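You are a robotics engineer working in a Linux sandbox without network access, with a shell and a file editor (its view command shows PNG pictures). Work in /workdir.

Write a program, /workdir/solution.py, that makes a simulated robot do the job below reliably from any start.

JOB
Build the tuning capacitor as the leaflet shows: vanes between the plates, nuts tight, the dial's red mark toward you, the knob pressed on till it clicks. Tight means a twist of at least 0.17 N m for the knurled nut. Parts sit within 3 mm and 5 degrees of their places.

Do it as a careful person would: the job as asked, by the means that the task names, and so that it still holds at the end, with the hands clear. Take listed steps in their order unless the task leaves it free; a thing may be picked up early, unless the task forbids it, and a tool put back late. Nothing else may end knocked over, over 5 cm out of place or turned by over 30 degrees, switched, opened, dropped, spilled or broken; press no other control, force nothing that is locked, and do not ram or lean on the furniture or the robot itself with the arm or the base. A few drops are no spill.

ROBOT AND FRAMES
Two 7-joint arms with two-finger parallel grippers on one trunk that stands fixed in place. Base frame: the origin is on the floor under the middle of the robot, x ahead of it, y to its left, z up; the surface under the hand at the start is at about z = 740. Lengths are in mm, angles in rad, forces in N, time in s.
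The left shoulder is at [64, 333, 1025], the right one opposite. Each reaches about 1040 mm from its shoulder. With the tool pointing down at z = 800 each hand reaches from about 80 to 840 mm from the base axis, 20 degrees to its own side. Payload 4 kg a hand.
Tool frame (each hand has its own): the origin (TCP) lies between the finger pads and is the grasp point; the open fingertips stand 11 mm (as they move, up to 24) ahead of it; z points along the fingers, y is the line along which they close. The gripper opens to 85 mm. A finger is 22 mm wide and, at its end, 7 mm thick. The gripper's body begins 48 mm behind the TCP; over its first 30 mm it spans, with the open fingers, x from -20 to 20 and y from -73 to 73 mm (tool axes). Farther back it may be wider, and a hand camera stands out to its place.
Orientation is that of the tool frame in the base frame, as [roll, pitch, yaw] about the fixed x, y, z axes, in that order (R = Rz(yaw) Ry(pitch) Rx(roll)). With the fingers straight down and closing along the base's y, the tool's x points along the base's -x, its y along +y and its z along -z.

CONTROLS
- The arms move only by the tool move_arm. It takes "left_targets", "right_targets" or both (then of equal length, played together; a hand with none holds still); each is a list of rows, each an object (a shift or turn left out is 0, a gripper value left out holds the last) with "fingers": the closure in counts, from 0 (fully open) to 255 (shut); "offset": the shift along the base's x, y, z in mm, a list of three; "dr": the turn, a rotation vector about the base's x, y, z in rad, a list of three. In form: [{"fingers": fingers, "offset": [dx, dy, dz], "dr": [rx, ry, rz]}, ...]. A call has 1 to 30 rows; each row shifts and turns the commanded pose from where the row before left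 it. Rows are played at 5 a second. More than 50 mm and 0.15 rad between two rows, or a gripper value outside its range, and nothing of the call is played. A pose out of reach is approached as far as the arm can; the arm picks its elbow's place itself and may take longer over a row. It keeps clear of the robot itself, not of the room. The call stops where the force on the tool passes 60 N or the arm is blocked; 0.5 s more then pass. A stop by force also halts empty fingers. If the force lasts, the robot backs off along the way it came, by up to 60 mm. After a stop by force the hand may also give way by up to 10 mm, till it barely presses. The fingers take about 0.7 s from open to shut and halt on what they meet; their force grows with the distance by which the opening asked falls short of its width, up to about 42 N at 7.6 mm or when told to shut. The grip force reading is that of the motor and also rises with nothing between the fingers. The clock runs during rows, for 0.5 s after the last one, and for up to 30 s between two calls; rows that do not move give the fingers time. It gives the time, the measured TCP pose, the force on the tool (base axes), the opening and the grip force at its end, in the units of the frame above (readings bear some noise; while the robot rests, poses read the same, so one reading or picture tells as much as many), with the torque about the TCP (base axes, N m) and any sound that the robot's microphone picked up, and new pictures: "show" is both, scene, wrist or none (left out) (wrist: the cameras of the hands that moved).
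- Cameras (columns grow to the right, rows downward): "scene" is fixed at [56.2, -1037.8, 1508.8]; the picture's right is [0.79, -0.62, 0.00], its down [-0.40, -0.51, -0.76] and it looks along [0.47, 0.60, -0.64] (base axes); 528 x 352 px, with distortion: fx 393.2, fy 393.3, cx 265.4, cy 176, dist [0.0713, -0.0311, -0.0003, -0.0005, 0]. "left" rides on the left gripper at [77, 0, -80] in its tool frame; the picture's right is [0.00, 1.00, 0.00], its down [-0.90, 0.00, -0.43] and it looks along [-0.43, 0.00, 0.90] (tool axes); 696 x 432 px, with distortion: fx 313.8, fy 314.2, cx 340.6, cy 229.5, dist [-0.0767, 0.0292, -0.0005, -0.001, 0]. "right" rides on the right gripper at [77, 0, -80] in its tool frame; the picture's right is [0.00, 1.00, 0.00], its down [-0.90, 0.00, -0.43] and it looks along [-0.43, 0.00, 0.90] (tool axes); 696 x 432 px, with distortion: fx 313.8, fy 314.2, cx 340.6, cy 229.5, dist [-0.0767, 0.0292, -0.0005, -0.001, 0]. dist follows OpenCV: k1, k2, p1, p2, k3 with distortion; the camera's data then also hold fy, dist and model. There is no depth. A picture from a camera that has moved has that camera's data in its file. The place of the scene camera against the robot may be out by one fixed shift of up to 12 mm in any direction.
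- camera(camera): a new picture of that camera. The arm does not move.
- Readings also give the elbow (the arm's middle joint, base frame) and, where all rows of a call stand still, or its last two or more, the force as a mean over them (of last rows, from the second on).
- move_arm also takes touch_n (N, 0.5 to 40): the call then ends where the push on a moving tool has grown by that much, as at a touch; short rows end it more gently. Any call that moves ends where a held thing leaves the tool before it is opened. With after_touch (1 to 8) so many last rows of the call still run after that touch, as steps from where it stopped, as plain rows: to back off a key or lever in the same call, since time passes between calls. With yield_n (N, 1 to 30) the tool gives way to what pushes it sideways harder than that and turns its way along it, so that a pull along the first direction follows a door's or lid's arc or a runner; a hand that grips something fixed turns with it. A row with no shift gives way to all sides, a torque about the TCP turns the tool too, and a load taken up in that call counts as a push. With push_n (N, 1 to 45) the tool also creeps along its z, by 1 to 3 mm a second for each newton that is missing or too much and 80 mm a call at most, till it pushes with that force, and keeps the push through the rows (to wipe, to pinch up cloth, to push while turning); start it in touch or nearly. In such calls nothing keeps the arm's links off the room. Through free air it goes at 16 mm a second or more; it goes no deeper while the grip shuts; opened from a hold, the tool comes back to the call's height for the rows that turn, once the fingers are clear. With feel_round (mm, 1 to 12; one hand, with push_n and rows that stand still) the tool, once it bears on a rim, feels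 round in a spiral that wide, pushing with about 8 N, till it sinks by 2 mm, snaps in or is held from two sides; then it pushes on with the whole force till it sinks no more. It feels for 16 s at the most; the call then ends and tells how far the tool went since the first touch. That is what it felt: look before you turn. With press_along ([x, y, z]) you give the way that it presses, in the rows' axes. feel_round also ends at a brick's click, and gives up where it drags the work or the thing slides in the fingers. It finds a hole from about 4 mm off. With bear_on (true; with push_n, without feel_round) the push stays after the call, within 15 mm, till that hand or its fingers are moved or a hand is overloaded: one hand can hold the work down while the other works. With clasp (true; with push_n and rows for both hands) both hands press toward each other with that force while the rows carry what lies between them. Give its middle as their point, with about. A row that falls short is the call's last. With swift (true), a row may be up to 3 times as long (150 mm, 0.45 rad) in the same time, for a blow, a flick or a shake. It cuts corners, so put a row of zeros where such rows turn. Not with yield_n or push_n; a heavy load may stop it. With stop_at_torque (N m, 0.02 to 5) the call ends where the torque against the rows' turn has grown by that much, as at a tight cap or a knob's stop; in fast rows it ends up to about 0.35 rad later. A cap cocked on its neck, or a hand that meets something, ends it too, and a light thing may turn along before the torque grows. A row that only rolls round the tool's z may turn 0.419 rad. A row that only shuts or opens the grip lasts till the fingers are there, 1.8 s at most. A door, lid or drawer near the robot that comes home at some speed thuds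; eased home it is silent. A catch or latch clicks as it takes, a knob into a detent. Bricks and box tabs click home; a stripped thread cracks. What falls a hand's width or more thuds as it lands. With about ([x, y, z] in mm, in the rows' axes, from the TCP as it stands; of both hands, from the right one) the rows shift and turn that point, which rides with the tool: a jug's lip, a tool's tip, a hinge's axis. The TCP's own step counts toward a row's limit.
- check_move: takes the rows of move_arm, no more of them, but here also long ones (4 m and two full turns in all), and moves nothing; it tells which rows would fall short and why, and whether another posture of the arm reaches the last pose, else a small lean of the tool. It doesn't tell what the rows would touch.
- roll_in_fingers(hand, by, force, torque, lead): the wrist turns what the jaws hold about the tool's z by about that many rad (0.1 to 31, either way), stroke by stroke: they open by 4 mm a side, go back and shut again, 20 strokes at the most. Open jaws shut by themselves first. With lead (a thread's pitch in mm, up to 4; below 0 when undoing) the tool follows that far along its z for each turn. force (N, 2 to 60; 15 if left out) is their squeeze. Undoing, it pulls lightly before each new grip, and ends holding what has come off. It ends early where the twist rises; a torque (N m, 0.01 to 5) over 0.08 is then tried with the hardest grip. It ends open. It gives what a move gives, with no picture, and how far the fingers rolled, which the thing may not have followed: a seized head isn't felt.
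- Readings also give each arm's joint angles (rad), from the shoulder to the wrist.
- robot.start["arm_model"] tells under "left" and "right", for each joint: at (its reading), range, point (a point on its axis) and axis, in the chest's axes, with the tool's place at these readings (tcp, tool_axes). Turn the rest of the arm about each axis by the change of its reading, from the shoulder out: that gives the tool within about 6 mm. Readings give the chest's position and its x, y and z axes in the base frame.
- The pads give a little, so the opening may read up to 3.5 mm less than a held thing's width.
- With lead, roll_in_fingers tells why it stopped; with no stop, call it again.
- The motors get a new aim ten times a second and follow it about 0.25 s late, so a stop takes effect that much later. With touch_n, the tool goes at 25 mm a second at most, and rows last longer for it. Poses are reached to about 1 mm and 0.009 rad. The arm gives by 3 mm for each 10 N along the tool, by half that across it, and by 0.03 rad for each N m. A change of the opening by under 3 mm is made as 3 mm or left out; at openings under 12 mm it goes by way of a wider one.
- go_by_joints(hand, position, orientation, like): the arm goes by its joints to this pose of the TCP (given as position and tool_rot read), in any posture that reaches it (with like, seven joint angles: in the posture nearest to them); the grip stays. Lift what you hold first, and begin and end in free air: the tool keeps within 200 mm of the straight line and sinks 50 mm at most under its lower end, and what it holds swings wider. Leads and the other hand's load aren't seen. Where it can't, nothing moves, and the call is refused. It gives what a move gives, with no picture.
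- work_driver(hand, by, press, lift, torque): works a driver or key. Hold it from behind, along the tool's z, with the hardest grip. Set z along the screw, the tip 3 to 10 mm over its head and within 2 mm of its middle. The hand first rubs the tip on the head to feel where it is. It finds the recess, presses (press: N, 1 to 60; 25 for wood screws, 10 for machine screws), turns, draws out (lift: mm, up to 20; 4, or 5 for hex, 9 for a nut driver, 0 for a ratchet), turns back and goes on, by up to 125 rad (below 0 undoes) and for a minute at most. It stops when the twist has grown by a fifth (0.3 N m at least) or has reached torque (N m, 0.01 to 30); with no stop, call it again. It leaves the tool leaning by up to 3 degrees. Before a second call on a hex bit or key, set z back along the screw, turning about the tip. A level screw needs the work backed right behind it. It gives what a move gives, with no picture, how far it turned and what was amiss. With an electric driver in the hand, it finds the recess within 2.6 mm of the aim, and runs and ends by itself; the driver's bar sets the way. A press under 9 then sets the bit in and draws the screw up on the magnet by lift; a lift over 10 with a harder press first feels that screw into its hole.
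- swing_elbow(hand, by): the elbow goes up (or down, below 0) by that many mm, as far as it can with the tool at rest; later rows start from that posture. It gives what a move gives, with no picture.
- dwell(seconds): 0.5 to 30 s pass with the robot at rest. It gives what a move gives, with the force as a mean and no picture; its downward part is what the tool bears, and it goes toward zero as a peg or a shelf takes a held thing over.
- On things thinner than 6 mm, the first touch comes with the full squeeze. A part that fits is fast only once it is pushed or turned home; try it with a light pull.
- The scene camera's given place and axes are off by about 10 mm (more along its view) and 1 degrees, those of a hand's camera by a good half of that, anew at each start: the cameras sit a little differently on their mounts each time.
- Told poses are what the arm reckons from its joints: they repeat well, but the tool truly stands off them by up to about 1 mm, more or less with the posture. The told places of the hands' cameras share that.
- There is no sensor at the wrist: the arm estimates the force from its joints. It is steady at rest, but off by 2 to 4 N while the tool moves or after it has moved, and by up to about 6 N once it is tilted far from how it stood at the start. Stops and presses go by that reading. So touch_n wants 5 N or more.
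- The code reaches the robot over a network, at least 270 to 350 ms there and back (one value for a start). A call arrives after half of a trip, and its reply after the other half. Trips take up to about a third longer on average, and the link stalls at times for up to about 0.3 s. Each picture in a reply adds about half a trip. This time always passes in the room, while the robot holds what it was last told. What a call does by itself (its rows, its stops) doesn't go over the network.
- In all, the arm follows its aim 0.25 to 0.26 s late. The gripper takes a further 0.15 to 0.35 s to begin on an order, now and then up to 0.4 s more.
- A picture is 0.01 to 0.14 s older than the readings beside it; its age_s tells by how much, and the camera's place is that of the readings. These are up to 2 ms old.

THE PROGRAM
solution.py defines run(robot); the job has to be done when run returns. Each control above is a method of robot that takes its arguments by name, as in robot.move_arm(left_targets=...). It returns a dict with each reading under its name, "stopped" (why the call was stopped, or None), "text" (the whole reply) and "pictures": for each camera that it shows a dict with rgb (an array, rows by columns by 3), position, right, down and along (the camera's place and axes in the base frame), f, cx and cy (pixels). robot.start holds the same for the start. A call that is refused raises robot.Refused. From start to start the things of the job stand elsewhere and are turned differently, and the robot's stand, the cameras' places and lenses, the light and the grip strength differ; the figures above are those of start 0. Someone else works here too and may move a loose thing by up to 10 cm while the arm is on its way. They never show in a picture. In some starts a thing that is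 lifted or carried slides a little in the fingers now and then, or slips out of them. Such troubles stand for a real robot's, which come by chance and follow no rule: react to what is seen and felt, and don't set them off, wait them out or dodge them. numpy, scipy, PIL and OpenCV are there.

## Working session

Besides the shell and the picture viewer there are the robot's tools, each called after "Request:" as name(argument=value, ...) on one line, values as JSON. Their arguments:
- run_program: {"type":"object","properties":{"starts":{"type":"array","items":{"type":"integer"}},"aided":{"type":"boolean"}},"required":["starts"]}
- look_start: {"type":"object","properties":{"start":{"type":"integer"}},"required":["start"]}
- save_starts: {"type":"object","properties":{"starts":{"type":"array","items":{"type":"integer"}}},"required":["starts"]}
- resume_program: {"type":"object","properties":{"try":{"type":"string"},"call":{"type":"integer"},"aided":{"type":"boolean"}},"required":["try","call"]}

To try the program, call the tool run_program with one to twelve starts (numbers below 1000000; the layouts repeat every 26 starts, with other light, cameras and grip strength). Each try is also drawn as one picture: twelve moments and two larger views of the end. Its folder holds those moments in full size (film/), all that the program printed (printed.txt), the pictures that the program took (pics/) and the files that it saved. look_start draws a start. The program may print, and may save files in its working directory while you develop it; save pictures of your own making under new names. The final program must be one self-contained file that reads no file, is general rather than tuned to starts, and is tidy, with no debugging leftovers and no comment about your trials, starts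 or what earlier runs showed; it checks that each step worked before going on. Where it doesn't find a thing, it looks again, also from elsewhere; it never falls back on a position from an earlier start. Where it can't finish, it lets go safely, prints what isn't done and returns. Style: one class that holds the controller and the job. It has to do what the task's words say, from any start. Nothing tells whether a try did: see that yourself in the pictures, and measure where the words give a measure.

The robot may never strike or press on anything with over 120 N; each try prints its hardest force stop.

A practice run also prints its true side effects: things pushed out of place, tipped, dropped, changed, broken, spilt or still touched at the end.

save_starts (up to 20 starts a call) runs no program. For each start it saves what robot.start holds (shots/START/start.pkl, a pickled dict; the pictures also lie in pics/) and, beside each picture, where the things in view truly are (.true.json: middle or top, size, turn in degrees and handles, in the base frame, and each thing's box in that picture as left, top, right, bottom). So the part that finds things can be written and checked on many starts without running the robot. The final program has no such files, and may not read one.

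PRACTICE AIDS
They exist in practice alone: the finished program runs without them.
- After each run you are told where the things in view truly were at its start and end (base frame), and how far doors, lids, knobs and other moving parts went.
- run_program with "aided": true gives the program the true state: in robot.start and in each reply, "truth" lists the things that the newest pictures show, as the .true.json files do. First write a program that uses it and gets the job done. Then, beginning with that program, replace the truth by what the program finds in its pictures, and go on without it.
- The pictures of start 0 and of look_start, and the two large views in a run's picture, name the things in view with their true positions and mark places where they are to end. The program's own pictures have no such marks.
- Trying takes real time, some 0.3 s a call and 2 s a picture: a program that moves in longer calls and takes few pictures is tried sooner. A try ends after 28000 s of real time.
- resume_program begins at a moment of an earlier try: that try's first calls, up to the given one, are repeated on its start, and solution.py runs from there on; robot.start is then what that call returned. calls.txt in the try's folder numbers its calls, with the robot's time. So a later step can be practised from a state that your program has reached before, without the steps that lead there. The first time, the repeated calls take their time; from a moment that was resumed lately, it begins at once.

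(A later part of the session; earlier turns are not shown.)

Request:
run_program(starts=[1052,2053,3054,4055,5056,6057,7058,8059,9060,10061,11062,12063])

```text
start 1052: the program ran to its end; ended at 1150 s after 393 calls; force stops 0; side effects: none; picture: runs/039_start1052/film.png
truly, at the start (base frame, mm): stator plate middle [416.0, -373.0, 745.0], turned -88.0 degrees; rotor vane middle [445.0, -574.0, 745.0], turned -116.0 degrees; stator plate middle [429.0, -249.0, 745.0], turned -116.0 degrees; rotor vane middle [463.0, -653.0, 745.0], turned -104.0 degrees; stator plate middle [512.0, -317.0, 745.0], turned -107.0 degrees; rotor vane middle [436.0, -475.0, 745.0], turned -59.0 degrees; stator plate middle [547.0, -201.0, 745.0], turned 80.0 degrees; rotor vane middle [542.0, -607.0, 745.0], turned -105.0 degrees; stator plate middle [654.0, -362.0, 745.0], turned -32.0 degrees; rotor vane middle [663.0, -571.0, 745.0], turned -124.0 degrees; stator plate middle [671.0, -228.0, 745.0], turned -109.0 degrees; ceramic bridge middle [325.0, -485.0, 746.0], turned 115.0 degrees; tuning dial middle [575.0, -699.0, 745.0], turned -42.0 degrees; knurled nut middle [545.0, -792.0, 748.0], turned 103.0 degrees; knurled nut middle [393.0, -691.0, 748.0], turned 120.0 degrees; tuning knob middle [672.0, -644.0, 749.0], turned 165.0 degrees
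truly, at the end (base frame, mm): stator plate middle [543.0, -470.0, 760.0], turned -90.0 degrees; rotor vane middle [534.0, -470.0, 781.0], turned -91.0 degrees; stator plate middle [543.0, -470.0, 787.0], turned -90.0 degrees; stator plate middle [543.0, -470.0, 769.0], turned -90.0 degrees; rotor vane middle [534.0, -470.0, 772.0], turned -90.0 degrees; stator plate middle [543.0, -470.0, 796.0], turned -90.0 degrees; rotor vane middle [533.0, -470.0, 790.0], turned -90.0 degrees; stator plate middle [543.0, -470.0, 778.0], turned -90.0 degrees; rotor vane middle [533.0, -470.0, 799.0], turned -90.0 degrees; stator plate middle [543.0, -470.0, 805.0], turned -90.0 degrees; ceramic bridge middle [534.0, -470.0, 815.0], turned -90.0 degrees; tuning dial middle [525.0, -470.0, 825.0], turned -90.0 degrees; knurled nut middle [543.0, -433.0, 829.0], turned -97.0 degrees; knurled nut middle [543.0, -507.0, 829.0], turned -130.0 degrees; tuning knob middle [525.0, -470.0, 840.0], turned 14.0 degrees; tuning capacitor leaflet middle [833.0, -552.0, 873.0], turned -94.0 degrees
The capacitor is built.

start 2053: the program ran to its end; ended at 1227 s after 415 calls; force stops 0; side effects: none; picture: runs/039_start2053/film.png
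truly, at the start (base frame, mm): stator plate middle [520.0, -346.0, 745.0], turned -84.0 degrees; rotor vane middle [525.0, -580.0, 745.0], turned 61.0 degrees; stator plate middle [546.0, -218.0, 745.0], turned -69.0 degrees; rotor vane middle [469.0, -659.0, 745.0], turned -117.0 degrees; stator plate middle [630.0, -356.0, 745.0], turned -79.0 degrees; rotor vane middle [733.0, -503.0, 745.0], turned -117.0 degrees; stator plate middle [636.0, -228.0, 745.0], turned -99.0 degrees; rotor vane middle [620.0, -620.0, 745.0], turned -68.0 degrees; stator plate middle [721.0, -404.0, 745.0], turned -90.0 degrees; rotor vane middle [727.0, -600.0, 745.0], turned -82.0 degrees; stator plate middle [748.0, -205.0, 745.0], turned 57.0 degrees; ceramic bridge middle [455.0, -466.0, 746.0], turned -99.0 degrees; tuning dial middle [738.0, -690.0, 745.0], turned -14.0 degrees; knurled nut middle [472.0, -739.0, 748.0], turned 97.0 degrees; knurled nut middle [551.0, -773.0, 748.0], turned 75.0 degrees; tuning knob middle [675.0, -743.0, 749.0], turned 122.0 degrees
truly, at the end (base frame, mm): stator plate middle [643.0, -470.0, 778.0], turned -91.0 degrees; rotor vane middle [634.0, -470.0, 781.0], turned -90.0 degrees; stator plate middle [643.0, -470.0, 796.0], turned -90.0 degrees; stator plate middle [643.0, -470.0, 760.0], turned -90.0 degrees; rotor vane middle [634.0, -470.0, 772.0], turned -90.0 degrees; stator plate middle [643.0, -470.0, 787.0], turned -90.0 degrees; stator plate middle [643.0, -470.0, 769.0], turned -90.0 degrees; rotor vane middle [634.0, -470.0, 799.0], turned -91.0 degrees; stator plate middle [643.0, -470.0, 805.0], turned -90.0 degrees; ceramic bridge middle [634.0, -470.0, 815.0], turned -90.0 degrees; tuning dial middle [625.0, -470.0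, 825.0], turned -90.0 degrees; knurled nut middle [643.0, -507.0, 829.0], turned -163.0 degrees; knurled nut middle [643.0, -433.0, 829.0], turned -129.0 degrees; tuning knob middle [625.0, -470.0, 840.0], turned -29.0 degrees; tuning capacitor leaflet middle [883.0, -494.0, 873.0], turned -91.0 degrees; white resistor plug middle [559.0, 12.0, 765.0], turned -90.0 degrees
The capacitor is built.

start 3054: the program ran to its end; ended at 1144 s after 402 calls; force stops 0; side effects: none; picture: runs/039_start3054/film.png
truly, at the start (base frame, mm): stator plate middle [416.0, -373.0, 745.0], turned -87.0 degrees; rotor vane middle [445.0, -574.0, 745.0], turned -116.0 degrees; stator plate middle [429.0, -249.0, 745.0], turned -116.0 degrees; rotor vane middle [463.0, -653.0, 745.0], turned -104.0 degrees; stator plate middle [512.0, -316.0, 745.0], turned -107.0 degrees; rotor vane middle [436.0, -475.0, 745.0], turned -59.0 degrees; stator plate middle [547.0, -200.0, 745.0], turned 80.0 degrees; rotor vane middle [542.0, -607.0, 745.0], turned -105.0 degrees; stator plate middle [654.0, -362.0, 745.0], turned -32.0 degrees; rotor vane middle [664.0, -570.0, 745.0], turned -124.0 degrees; stator plate middle [671.0, -228.0, 745.0], turned -109.0 degrees; ceramic bridge middle [325.0, -485.0, 746.0], turned 115.0 degrees; tuning dial middle [575.0, -698.0, 745.0], turned -42.0 degrees; knurled nut middle [545.0, -792.0, 748.0], turned 103.0 degrees; knurled nut middle [393.0, -691.0, 748.0], turned 120.0 degrees; tuning knob middle [673.0, -643.0, 749.0], turned 165.0 degrees
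truly, at the end (base frame, mm): stator plate middle [543.0, -470.0, 760.0], turned -90.0 degrees; rotor vane middle [534.0, -470.0, 772.0], turned -90.0 degrees; stator plate middle [543.0, -470.0, 787.0], turned -90.0 degrees; rotor vane middle [534.0, -470.0, 799.0], turned -90.0 degrees; stator plate middle [543.0, -470.0, 769.0], turned -90.0 degrees; rotor vane middle [534.0, -470.0, 808.0], turned -90.0 degrees; stator plate middle [543.0, -469.0, 796.0], turned -90.0 degrees; rotor vane middle [534.0, -470.0, 781.0], turned -90.0 degrees; stator plate middle [543.0, -470.0, 778.0], turned -90.0 degrees; rotor vane middle [534.0, -470.0, 790.0], turned -90.0 degrees; stator plate middle [543.0, -470.0, 805.0], turned -90.0 degrees; ceramic bridge middle [535.0, -470.0, 815.0], turned -90.0 degrees; tuning dial middle [526.0, -470.0, 825.0], turned -89.0 degrees; knurled nut middle [543.0, -433.0, 829.0], turned -103.0 degrees; knurled nut middle [543.0, -507.0, 829.0], turned -130.0 degrees; tuning knob middle [525.0, -470.0, 840.0], turned 14.0 degrees
The capacitor is built.

start 4055: the program ran to its end; ended at 1211 s after 428 calls; force stops 0; side effects: none; picture: runs/039_start4055/film.png
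truly, at the start (base frame, mm): stator plate middle [520.0, -346.0, 745.0], turned -84.0 degrees; rotor vane middle [525.0, -580.0, 745.0], turned 61.0 degrees; stator plate middle [546.0, -218.0, 745.0], turned -69.0 degrees; rotor vane middle [469.0, -659.0, 745.0], turned -117.0 degrees; stator plate middle [630.0, -356.0, 745.0], turned -79.0 degrees; rotor vane middle [733.0, -503.0, 745.0], turned -117.0 degrees; stator plate middle [636.0, -228.0, 745.0], turned -99.0 degrees; rotor vane middle [620.0, -620.0, 745.0], turned -68.0 degrees; stator plate middle [721.0, -404.0, 745.0], turned -90.0 degrees; rotor vane middle [727.0, -600.0, 745.0], turned -82.0 degrees; stator plate middle [748.0, -205.0, 745.0], turned 57.0 degrees; ceramic bridge middle [455.0, -466.0, 746.0], turned -99.0 degrees; tuning dial middle [738.0, -690.0, 745.0], turned -14.0 degrees; knurled nut middle [472.0, -739.0, 748.0], turned 97.0 degrees; knurled nut middle [551.0, -773.0, 748.0], turned 75.0 degrees; tuning knob middle [675.0, -743.0, 749.0], turned 122.0 degrees
truly, at the end (base frame, mm): stator plate middle [643.0, -470.0, 778.0], turned -90.0 degrees; rotor vane middle [634.0, -470.0, 772.0], turned -90.0 degrees; stator plate middle [643.0, -470.0, 796.0], turned -90.0 degrees; rotor vane middle [634.0, -470.0, 808.0], turned -90.0 degrees; stator plate middle [643.0, -470.0, 760.0], turned -90.0 degrees; rotor vane middle [634.0, -470.0, 799.0], turned -91.0 degrees; stator plate middle [643.0, -470.0, 787.0], turned -90.0 degrees; rotor vane middle [633.0, -470.0, 781.0], turned -91.0 degrees; stator plate middle [643.0, -470.0, 769.0], turned -90.0 degrees; rotor vane middle [634.0, -470.0, 790.0], turned -91.0 degrees; stator plate middle [643.0, -470.0,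 805.0], turned -90.0 degrees; ceramic bridge middle [634.0, -470.0, 815.0], turned -90.0 degrees; tuning dial middle [625.0, -470.0, 825.0], turned -90.0 degrees; knurled nut middle [643.0, -507.0, 829.0], turned -162.0 degrees; knurled nut middle [643.0, -433.0, 829.0], turned -124.0 degrees; tuning knob middle [625.0, -470.0, 840.0], turned -28.0 degrees
The capacitor is built.

start 5056: the program ran to its end; ended at 1201 s after 401 calls; force stops 0; side effects: none; picture: runs/039_start5056/film.png
truly, at the start (base frame, mm): stator plate middle [416.0, -373.0, 745.0], turned -87.0 degrees; rotor vane middle [445.0, -574.0, 745.0], turned -116.0 degrees; stator plate middle [429.0, -249.0, 745.0], turned -116.0 degrees; rotor vane middle [463.0, -653.0, 745.0], turned -104.0 degrees; stator plate middle [512.0, -316.0, 745.0], turned -107.0 degrees; rotor vane middle [436.0, -475.0, 745.0], turned -59.0 degrees; stator plate middle [547.0, -200.0, 745.0], turned 80.0 degrees; rotor vane middle [542.0, -607.0, 745.0], turned -105.0 degrees; stator plate middle [654.0, -362.0, 745.0], turned -32.0 degrees; rotor vane middle [664.0, -570.0, 745.0], turned -124.0 degrees; stator plate middle [671.0, -228.0, 745.0], turned -109.0 degrees; ceramic bridge middle [325.0, -485.0, 746.0], turned 115.0 degrees; tuning dial middle [575.0, -698.0, 745.0], turned -42.0 degrees; knurled nut middle [545.0, -792.0, 748.0], turned 103.0 degrees; knurled nut middle [393.0, -691.0, 748.0], turned 120.0 degrees; tuning knob middle [673.0, -643.0, 749.0], turned 165.0 degrees
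truly, at the end (base frame, mm): stator plate middle [544.0, -470.0, 760.0], turned -90.0 degrees; rotor vane middle [534.0, -470.0, 781.0], turned -90.0 degrees; stator plate middle [543.0, -470.0, 787.0], turned -90.0 degrees; rotor vane middle [534.0, -469.0, 808.0], turned -90.0 degrees; stator plate middle [543.0, -470.0, 769.0], turned -90.0 degrees; rotor vane middle [534.0, -470.0, 772.0], turned -90.0 degrees; stator plate middle [543.0, -470.0, 796.0], turned -90.0 degrees; rotor vane middle [534.0, -469.0, 790.0], turned -90.0 degrees; stator plate middle [543.0, -470.0, 778.0], turned -90.0 degrees; rotor vane middle [534.0, -469.0, 799.0], turned -90.0 degrees; stator plate middle [543.0, -470.0, 805.0], turned -90.0 degrees; ceramic bridge middle [535.0, -470.0, 815.0], turned -90.0 degrees; tuning dial middle [525.0, -469.0, 825.0], turned -90.0 degrees; knurled nut middle [543.0, -433.0, 829.0], turned -104.0 degrees; knurled nut middle [543.0, -507.0, 829.0], turned -130.0 degrees; tuning knob middle [525.0, -470.0, 840.0], turned 14.0 degrees
The capacitor is built.

start 6057: the program ran to its end; ended at 1192 s after 419 calls; force stops 0; side effects: none; picture: runs/039_start6057/film.png
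truly, at the start (base frame, mm): stator plate middle [520.0, -346.0, 745.0], turned -84.0 degrees; rotor vane middle [525.0, -580.0, 745.0], turned 61.0 degrees; stator plate middle [546.0, -218.0, 745.0], turned -69.0 degrees; rotor vane middle [469.0, -659.0, 745.0], turned -117.0 degrees; stator plate middle [630.0, -356.0, 745.0], turned -79.0 degrees; rotor vane middle [733.0, -503.0, 745.0], turned -117.0 degrees; stator plate middle [636.0, -228.0, 745.0], turned -99.0 degrees; rotor vane middle [620.0, -620.0, 745.0], turned -68.0 degrees; stator plate middle [721.0, -404.0, 745.0], turned -90.0 degrees; rotor vane middle [727.0, -600.0, 745.0], turned -82.0 degrees; stator plate middle [748.0, -205.0, 745.0], turned 57.0 degrees; ceramic bridge middle [455.0, -466.0, 746.0], turned -99.0 degrees; tuning dial middle [738.0, -690.0, 745.0], turned -14.0 degrees; knurled nut middle [472.0, -739.0, 748.0], turned 97.0 degrees; knurled nut middle [551.0, -773.0, 748.0], turned 75.0 degrees; tuning knob middle [675.0, -743.0, 749.0], turned 122.0 degrees
truly, at the end (base frame, mm): stator plate middle [643.0, -470.0, 778.0], turned -90.0 degrees; rotor vane middle [633.0, -470.0, 781.0], turned -90.0 degrees; stator plate middle [643.0, -470.0, 796.0], turned -90.0 degrees; rotor vane middle [634.0, -470.0, 808.0], turned -90.0 degrees; stator plate middle [643.0, -470.0, 760.0], turned -90.0 degrees; rotor vane middle [634.0, -470.0, 772.0], turned -90.0 degrees; stator plate middle [643.0, -470.0, 787.0], turned -90.0 degrees; rotor vane middle [634.0, -470.0, 790.0], turned -90.0 degrees; stator plate middle [643.0, -470.0, 769.0], turned -90.0 degrees; rotor vane middle [634.0, -470.0, 799.0], turned -90.0 degrees; stator plate middle [643.0, -470.0,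 805.0], turned -90.0 degrees; ceramic bridge middle [634.0, -470.0, 815.0], turned -90.0 degrees; tuning dial middle [625.0, -470.0, 825.0], turned -89.0 degrees; knurled nut middle [643.0, -507.0, 829.0], turned -162.0 degrees; knurled nut middle [643.0, -433.0, 829.0], turned -127.0 degrees; tuning knob middle [625.0, -470.0, 840.0], turned -29.0 degrees
The capacitor is built.

start 7058: the program ran to its end; ended at 1178 s after 406 calls; force stops 0; side effects: none; picture: runs/039_start7058/film.png
truly, at the start (base frame, mm): stator plate middle [416.0, -373.0, 745.0], turned -88.0 degrees; rotor vane middle [445.0, -574.0, 745.0], turned -116.0 degrees; stator plate middle [429.0, -249.0, 745.0], turned -116.0 degrees; rotor vane middle [463.0, -653.0, 745.0], turned -104.0 degrees; stator plate middle [512.0, -317.0, 745.0], turned -107.0 degrees; rotor vane middle [436.0, -475.0, 745.0], turned -59.0 degrees; stator plate middle [547.0, -201.0, 745.0], turned 80.0 degrees; rotor vane middle [542.0, -607.0, 745.0], turned -105.0 degrees; stator plate middle [654.0, -362.0, 745.0], turned -32.0 degrees; rotor vane middle [663.0, -571.0, 745.0], turned -124.0 degrees; stator plate middle [671.0, -228.0, 745.0], turned -109.0 degrees; ceramic bridge middle [325.0, -485.0, 746.0], turned 115.0 degrees; tuning dial middle [575.0, -699.0, 745.0], turned -42.0 degrees; knurled nut middle [545.0, -792.0, 748.0], turned 103.0 degrees; knurled nut middle [393.0, -691.0, 748.0], turned 120.0 degrees; tuning knob middle [672.0, -644.0, 749.0], turned 165.0 degrees
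truly, at the end (base frame, mm): stator plate middle [543.0, -470.0, 760.0], turned -90.0 degrees; rotor vane middle [533.0, -470.0, 781.0], turned -90.0 degrees; stator plate middle [543.0, -470.0, 787.0], turned -90.0 degrees; rotor vane middle [534.0, -470.0, 808.0], turned -90.0 degrees; stator plate middle [543.0, -470.0, 769.0], turned -90.0 degrees; rotor vane middle [534.0, -470.0, 772.0], turned -89.0 degrees; stator plate middle [543.0, -470.0, 796.0], turned -90.0 degrees; rotor vane middle [533.0, -470.0, 790.0], turned -90.0 degrees; stator plate middle [543.0, -470.0, 778.0], turned -90.0 degrees; rotor vane middle [534.0, -470.0, 799.0], turned -90.0 degrees; stator plate middle [543.0, -470.0, 805.0], turned -90.0 degrees; ceramic bridge middle [534.0, -470.0, 815.0], turned -90.0 degrees; tuning dial middle [525.0, -470.0, 825.0], turned -90.0 degrees; knurled nut middle [543.0, -433.0, 829.0], turned -94.0 degrees; knurled nut middle [543.0, -507.0, 829.0], turned -129.0 degrees; tuning knob middle [525.0, -470.0, 840.0], turned 15.0 degrees
The capacitor is built.

start 8059: the program ran to its end; ended at 1252 s after 430 calls; force stops 0; side effects: none; picture: runs/039_start8059/film.png
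truly, at the start (base frame, mm): stator plate middle [520.0, -346.0, 745.0], turned -84.0 degrees; rotor vane middle [525.0, -580.0, 745.0], turned 61.0 degrees; stator plate middle [546.0, -218.0, 745.0], turned -69.0 degrees; rotor vane middle [469.0, -659.0, 745.0], turned -117.0 degrees; stator plate middle [630.0, -356.0, 745.0], turned -79.0 degrees; rotor vane middle [733.0, -503.0, 745.0], turned -117.0 degrees; stator plate middle [636.0, -228.0, 745.0], turned -99.0 degrees; rotor vane middle [620.0, -620.0, 745.0], turned -68.0 degrees; stator plate middle [721.0, -404.0, 745.0], turned -90.0 degrees; rotor vane middle [727.0, -600.0, 745.0], turned -82.0 degrees; stator plate middle [748.0, -205.0, 745.0], turned 57.0 degrees; ceramic bridge middle [455.0, -466.0, 746.0], turned -99.0 degrees; tuning dial middle [738.0, -690.0, 745.0], turned -14.0 degrees; knurled nut middle [472.0, -739.0, 748.0], turned 97.0 degrees; knurled nut middle [551.0, -773.0, 748.0], turned 75.0 degrees; tuning knob middle [675.0, -743.0, 749.0], turned 122.0 degrees
truly, at the end (base frame, mm): stator plate middle [643.0, -470.0, 778.0], turned -90.0 degrees; rotor vane middle [634.0, -470.0, 781.0], turned -90.0 degrees; stator plate middle [643.0, -470.0, 796.0], turned -90.0 degrees; stator plate middle [643.0, -470.0, 760.0], turned -90.0 degrees; rotor vane middle [634.0, -470.0, 772.0], turned -90.0 degrees; stator plate middle [643.0, -470.0, 787.0], turned -90.0 degrees; stator plate middle [643.0, -470.0, 769.0], turned -90.0 degrees; rotor vane middle [634.0, -470.0, 799.0], turned -90.0 degrees; stator plate middle [643.0, -470.0, 805.0], turned -90.0 degrees; ceramic bridge middle [634.0, -470.0, 815.0], turned -90.0 degrees; tuning dial middle [625.0, -470.0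, 825.0], turned -89.0 degrees; knurled nut middle [643.0, -507.0, 829.0], turned -162.0 degrees; knurled nut middle [643.0, -433.0, 829.0], turned -91.0 degrees; tuning knob middle [625.0, -470.0, 840.0], turned -29.0 degrees; tuning capacitor leaflet middle [883.0, -494.0, 873.0], turned -91.0 degrees; white resistor plug middle [559.0, 12.0, 765.0], turned -90.0 degrees
The capacitor is built.

start 9060: the program ran to its end; ended at 1275 s after 454 calls; force stops 0; side effects: none; picture: runs/039_start9060/film.png
truly, at the start (base frame, mm): stator plate middle [416.0, -373.0, 745.0], turned -88.0 degrees; rotor vane middle [445.0, -574.0, 745.0], turned -116.0 degrees; stator plate middle [429.0, -249.0, 745.0], turned -116.0 degrees; rotor vane middle [463.0, -653.0, 745.0], turned -104.0 degrees; stator plate middle [512.0, -317.0, 745.0], turned -107.0 degrees; rotor vane middle [436.0, -475.0, 745.0], turned -59.0 degrees; stator plate middle [547.0, -201.0, 745.0], turned 80.0 degrees; rotor vane middle [542.0, -607.0, 745.0], turned -105.0 degrees; stator plate middle [654.0, -362.0, 745.0], turned -32.0 degrees; rotor vane middle [663.0, -571.0, 745.0], turned -124.0 degrees; stator plate middle [671.0, -228.0, 745.0], turned -109.0 degrees; ceramic bridge middle [325.0, -485.0, 746.0], turned 115.0 degrees; tuning dial middle [575.0, -699.0, 745.0], turned -42.0 degrees; knurled nut middle [545.0, -792.0, 748.0], turned 103.0 degrees; knurled nut middle [393.0, -691.0, 748.0], turned 120.0 degrees; tuning knob middle [672.0, -644.0, 749.0], turned 165.0 degrees
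truly, at the end (base frame, mm): stator plate middle [543.0, -470.0, 760.0], turned -90.0 degrees; rotor vane middle [534.0, -470.0, 772.0], turned -90.0 degrees; stator plate middle [543.0, -470.0, 787.0], turned -90.0 degrees; rotor vane middle [534.0, -470.0, 799.0], turned -90.0 degrees; stator plate middle [543.0, -470.0, 769.0], turned -90.0 degrees; rotor vane middle [534.0, -470.0, 808.0], turned -90.0 degrees; stator plate middle [543.0, -470.0, 796.0], turned -90.0 degrees; rotor vane middle [534.0, -470.0, 781.0], turned -90.0 degrees; stator plate middle [543.0, -470.0, 778.0], turned -90.0 degrees; rotor vane middle [534.0, -470.0, 790.0], turned -90.0 degrees; stator plate middle [543.0, -470.0, 805.0], turned -90.0 degrees; ceramic bridge middle [535.0, -470.0, 815.0], turned -90.0 degrees; tuning dial middle [525.0, -470.0, 825.0], turned -90.0 degrees; knurled nut middle [543.0, -433.0, 829.0], turned -104.0 degrees; knurled nut middle [543.0, -507.0, 829.0], turned -131.0 degrees; tuning knob middle [525.0, -470.0, 840.0], turned 15.0 degrees
The capacitor is built.

start 10061: the program ran to its end; ended at 1203 s after 413 calls; force stops 0; side effects: none; picture: runs/039_start10061/film.png
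truly, at the start (base frame, mm): stator plate middle [521.0, -346.0, 745.0], turned -84.0 degrees; rotor vane middle [525.0, -579.0, 745.0], turned 61.0 degrees; stator plate middle [546.0, -217.0, 745.0], turned -69.0 degrees; rotor vane middle [469.0, -659.0, 745.0], turned -117.0 degrees; stator plate middle [631.0, -355.0, 745.0], turned -79.0 degrees; rotor vane middle [733.0, -503.0, 745.0], turned -117.0 degrees; stator plate middle [636.0, -227.0, 745.0], turned -99.0 degrees; rotor vane middle [620.0, -619.0, 745.0], turned -68.0 degrees; stator plate middle [721.0, -404.0, 745.0], turned -90.0 degrees; rotor vane middle [727.0, -600.0, 745.0], turned -82.0 degrees; stator plate middle [748.0, -204.0, 745.0], turned 57.0 degrees; ceramic bridge middle [455.0, -466.0, 746.0], turned -99.0 degrees; tuning dial middle [738.0, -689.0, 745.0], turned -13.0 degrees; knurled nut middle [472.0, -739.0, 748.0], turned 97.0 degrees; knurled nut middle [551.0, -773.0, 748.0], turned 75.0 degrees; tuning knob middle [675.0, -743.0, 749.0], turned 122.0 degrees
truly, at the end (base frame, mm): stator plate middle [643.0, -469.0, 778.0], turned -90.0 degrees; rotor vane middle [634.0, -470.0, 781.0], turned -90.0 degrees; stator plate middle [643.0, -470.0, 796.0], turned -90.0 degrees; stator plate middle [643.0, -470.0, 760.0], turned -90.0 degrees; rotor vane middle [634.0, -470.0, 772.0], turned -90.0 degrees; stator plate middle [643.0, -470.0, 787.0], turned -90.0 degrees; rotor vane middle [634.0, -470.0, 790.0], turned -90.0 degrees; stator plate middle [643.0, -470.0, 769.0], turned -90.0 degrees; rotor vane middle [634.0, -470.0, 799.0], turned -90.0 degrees; stator plate middle [643.0, -470.0, 805.0], turned -90.0 degrees; ceramic bridge middle [634.0, -470.0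, 815.0], turned -90.0 degrees; tuning dial middle [625.0, -470.0, 825.0], turned -89.0 degrees; knurled nut middle [643.0, -507.0, 829.0], turned -163.0 degrees; knurled nut middle [643.0, -433.0, 829.0], turned -139.0 degrees; tuning knob middle [625.0, -470.0, 840.0], turned -29.0 degrees; tuning capacitor leaflet middle [883.0, -494.0, 873.0], turned -91.0 degrees
The capacitor is built.

start 11062: the program ran to its end; ended at 1460 s after 517 calls; force stops 0; side effects: none; picture: runs/039_start11062/film.png
truly, at the start (base frame, mm): stator plate middle [416.0, -373.0, 745.0], turned -88.0 degrees; rotor vane middle [445.0, -574.0, 745.0], turned -116.0 degrees; stator plate middle [429.0, -249.0, 745.0], turned -116.0 degrees; rotor vane middle [463.0, -653.0, 745.0], turned -104.0 degrees; stator plate middle [512.0, -317.0, 745.0], turned -107.0 degrees; rotor vane middle [436.0, -475.0, 745.0], turned -59.0 degrees; stator plate middle [547.0, -201.0, 745.0], turned 80.0 degrees; rotor vane middle [542.0, -607.0, 745.0], turned -105.0 degrees; stator plate middle [654.0, -362.0, 745.0], turned -32.0 degrees; rotor vane middle [663.0, -571.0, 745.0], turned -124.0 degrees; stator plate middle [671.0, -228.0, 745.0], turned -109.0 degrees; ceramic bridge middle [325.0, -485.0, 746.0], turned 115.0 degrees; tuning dial middle [575.0, -699.0, 745.0], turned -42.0 degrees; knurled nut middle [545.0, -792.0, 748.0], turned 103.0 degrees; knurled nut middle [393.0, -691.0, 748.0], turned 120.0 degrees; tuning knob middle [672.0, -644.0, 749.0], turned 165.0 degrees
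truly, at the end (base frame, mm): stator plate middle [543.0, -470.0, 760.0], turned -90.0 degrees; rotor vane middle [534.0, -470.0, 781.0], turned -90.0 degrees; stator plate middle [543.0, -470.0, 787.0], turned -90.0 degrees; stator plate middle [543.0, -470.0, 769.0], turned -90.0 degrees; rotor vane middle [534.0, -470.0, 772.0], turned -90.0 degrees; stator plate middle [543.0, -470.0, 796.0], turned -90.0 degrees; rotor vane middle [534.0, -470.0, 790.0], turned -89.0 degrees; stator plate middle [543.0, -470.0, 778.0], turned -90.0 degrees; rotor vane middle [534.0, -469.0, 799.0], turned -85.0 degrees; stator plate middle [543.0, -470.0, 805.0], turned -90.0 degrees; ceramic bridge middle [535.0, -470.0, 815.0], turned -90.0 degrees; tuning dial middle [525.0, -470.0, 825.0], turned -89.0 degrees; knurled nut middle [543.0, -507.0, 829.0], turned -157.0 degrees; knurled nut middle [543.0, -433.0, 829.0], turned 37.0 degrees; tuning knob middle [525.0, -470.0, 840.0], turned -148.0 degrees; tuning capacitor leaflet middle [833.0, -552.0, 873.0], turned -94.0 degrees
The capacitor is built.

start 12063: the program ran to its end; ended at 1238 s after 431 calls; force stops 0; side effects: none; picture: runs/039_start12063/film.png
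truly, at the start (base frame, mm): stator plate middle [520.0, -346.0, 745.0], turned -84.0 degrees; rotor vane middle [525.0, -580.0, 745.0], turned 61.0 degrees; stator plate middle [546.0, -218.0, 745.0], turned -69.0 degrees; rotor vane middle [469.0, -659.0, 745.0], turned -117.0 degrees; stator plate middle [630.0, -356.0, 745.0], turned -79.0 degrees; rotor vane middle [733.0, -503.0, 745.0], turned -117.0 degrees; stator plate middle [636.0, -228.0, 745.0], turned -99.0 degrees; rotor vane middle [620.0, -620.0, 745.0], turned -68.0 degrees; stator plate middle [721.0, -404.0, 745.0], turned -90.0 degrees; rotor vane middle [727.0, -600.0, 745.0], turned -82.0 degrees; stator plate middle [748.0, -205.0, 745.0], turned 57.0 degrees; ceramic bridge middle [455.0, -466.0, 746.0], turned -99.0 degrees; tuning dial middle [738.0, -690.0, 745.0], turned -14.0 degrees; knurled nut middle [472.0, -739.0, 748.0], turned 97.0 degrees; knurled nut middle [551.0, -773.0, 748.0], turned 75.0 degrees; tuning knob middle [675.0, -743.0, 749.0], turned 122.0 degrees
truly, at the end (base frame, mm): stator plate middle [643.0, -470.0, 796.0], turned -90.0 degrees; rotor vane middle [633.0, -470.0, 781.0], turned -90.0 degrees; stator plate middle [643.0, -470.0, 787.0], turned -90.0 degrees; stator plate middle [643.0, -470.0, 760.0], turned -90.0 degrees; rotor vane middle [633.0, -470.0, 772.0], turned -90.0 degrees; stator plate middle [643.0, -470.0, 778.0], turned -90.0 degrees; rotor vane middle [634.0, -470.0, 790.0], turned -90.0 degrees; stator plate middle [643.0, -470.0, 769.0], turned -90.0 degrees; rotor vane middle [633.0, -470.0, 799.0], turned -90.0 degrees; stator plate middle [643.0, -470.0, 805.0], turned -90.0 degrees; ceramic bridge middle [634.0, -470.0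, 815.0], turned -90.0 degrees; tuning dial middle [625.0, -470.0, 825.0], turned -90.0 degrees; knurled nut middle [643.0, -507.0, 829.0], turned -163.0 degrees; knurled nut middle [643.0, -433.0, 829.0], turned -128.0 degrees; tuning knob middle [625.0, -470.0, 840.0], turned -29.0 degrees; tuning capacitor leaflet middle [883.0, -494.0, 873.0], turned -91.0 degrees
The capacitor is built.
```

```bash
cd /workdir; d=runs/039_start11062; ls $d $d/pics | head -20; ls $d/pics | grep png | tr '\n' ' ' | sed 's/_right.png//g'; echo; awk '{print $4}' $d/calls.txt | sort | uniq -c; cat $d/pics/$(ls $d/pics | grep json | sed -n 30p) | head -c 900
```

```text
runs/039_start11062:
calls.txt
film
film.png
pics
printed.txt
solution.py

runs/039_start11062/pics:
000_left.json
000_left.png
000_right.json
000_right.png
000_scene.json
000_scene.png
002_right.json
002_right.png
005_right.json
005_right.png
007_right.json
000_left.png 000 000_scene.png 002 005 007 010 013 016 018 021 024 027 030 033 036 039 048 051 056 063 066 075 079 084 090 092 101 104 109 115 117 125 129 133 139 142 150 153 157 163 165 173 176 181 187 189 197 200 204 210 212 220 223 236 255 263 266 270 276 278 286 293 301 304 308 313 315 323 326 330 336 338 345 348 352 358 361 369 372 376 381 383 392 394 396 398 401 408 411 415 436 439 441 453 455 467 480 483 490 493 497 515 517 524 527 531 536 538 546 553 560 563 567 577 
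    504 move_arm
     13 roll_in_fingers
{"position": [538.9, -519.6, 929.5], "right": [-0.9989, 0.0028, -0.0479], "down": [-0.0174, 0.9086, 0.4172], "along": [0.0447, 0.4176, -0.9075], "f": 313.8, "cx": 340.6, "cy": 229.5, "fy": 314.2, "dist": [-0.0767, 0.0292, -0.0005, -0.001, 0], "model": "radial", "age_s": 0.024}
```

View /workdir/runs/039_start11062/film.png

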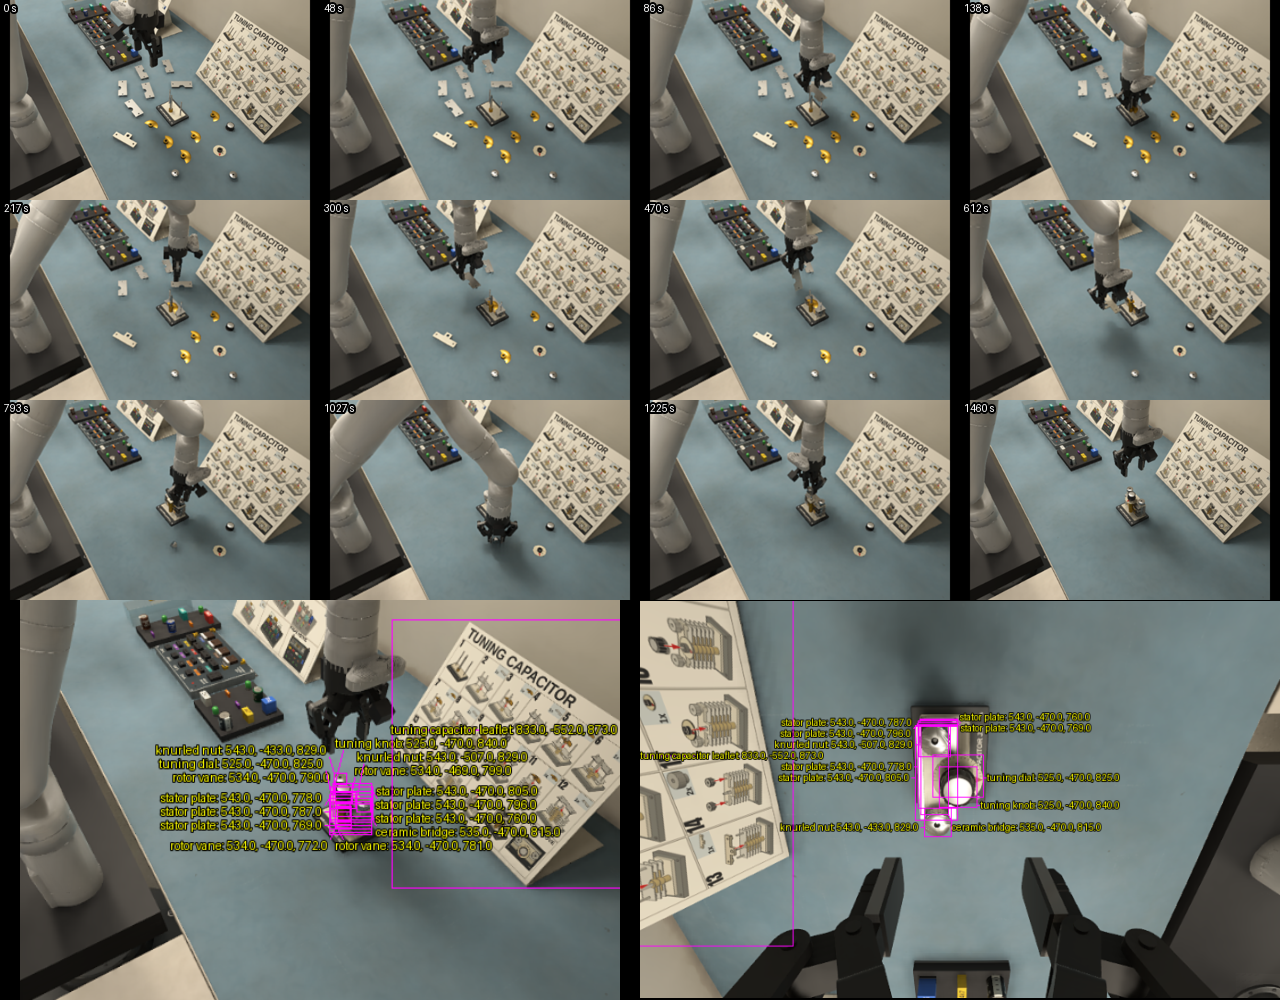

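```bash
cd /workdir && ls && ls src && wc -l src/* && md5sum solution.py final_v1.py && cat ed.py && cat build.py
```

```text
build.py
cal0.py
core.py
dev.py
ed.py
explib.py
final.py
final_v1.py
geo.py
he0.npy
lg.py
lg2.sh
m1.py
m2.py
m3.py
m4.py
mkset.py
mont.py
off.py
pics
runs
set1.pkl
shots
solution.py
src
src_v1
src_v2
src_v3
src_v4
st.py
start0
stats.py
stats2.py
t1.py
t10.py
t11.py
t12.py
t13.py
t14.py
t15.py
t16.py
t17.py
t18.py
t19.py
t2.py
t20.py
t21.py
t22.py
t23.py
t24.py
t25.py
t26.py
t27.py
t28.py
t29.py
t3.py
t30.py
t31.py
t32.py
t33.py
t4.py
t5.py
t6.py
t7.py
t8.py
t9.py
tail_a.py
tail_d.py
tail_d2.py
tail_f.py
tail_n.py
tail_r.py
tail_survey.py
tail_t.py
tail_x.py
tile.py
tmp
00_head.py
05_init.py
10_geom.py
20_vision.py
30_detect.py
40_move.py
50_survey.py
60_pick.py
70_fit.py
80_job.py
   67 src/00_head.py
   27 src/05_init.py
   99 src/10_geom.py
  166 src/20_vision.py
  166 src/30_detect.py
  108 src/40_move.py
  131 src/50_survey.py
  320 src/60_pick.py
  144 src/70_fit.py
   94 src/80_job.py
 1322 total
7af52d0eb9aad9d2254601882dd1faa5  solution.py
7af52d0eb9aad9d2254601882dd1faa5  final_v1.py
def sub(f,a,b,n=1):
    t=open(f).read(); assert a in t,(f,a); open(f,'w').write(t.replace(a,b,n))
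def between(f,a,b,new):
    t=open(f).read(); i=t.index(a); j=t.index(b,i) if b else len(t); open(f,'w').write(t[:i]+new+t[j:])
H,I,G,V,D,M,S,P,F,J=['src/'+x+'.py' for x in '00_head 05_init 10_geom 20_vision 30_detect 40_move 50_survey 60_pick 70_fit 80_job'.split()]
import glob,sys,os,re
# build.py [dev files | final]  -> solution.py ; always writes core.py for offline use and final.py
txt=''.join(open(f).read() for f in sorted(glob.glob('src/[0-9]*.py')))
open('core.py','w').write(txt)
fin=txt.replace('    def note(self, *words):\n        pass\n\n','')
fin=re.sub(r'(?m)^ +self\.note\(.*\n','',fin).rstrip('\n')+'\n'
assert 'note(' not in fin
compile(fin,'final','exec'); open('final.py','w').write(fin)
if len(sys.argv)>1:
    open('solution.py','w').write(fin if sys.argv[1]=='final' else txt+'\n\n'+''.join(open(a).read() for a in sys.argv[1:]))
```

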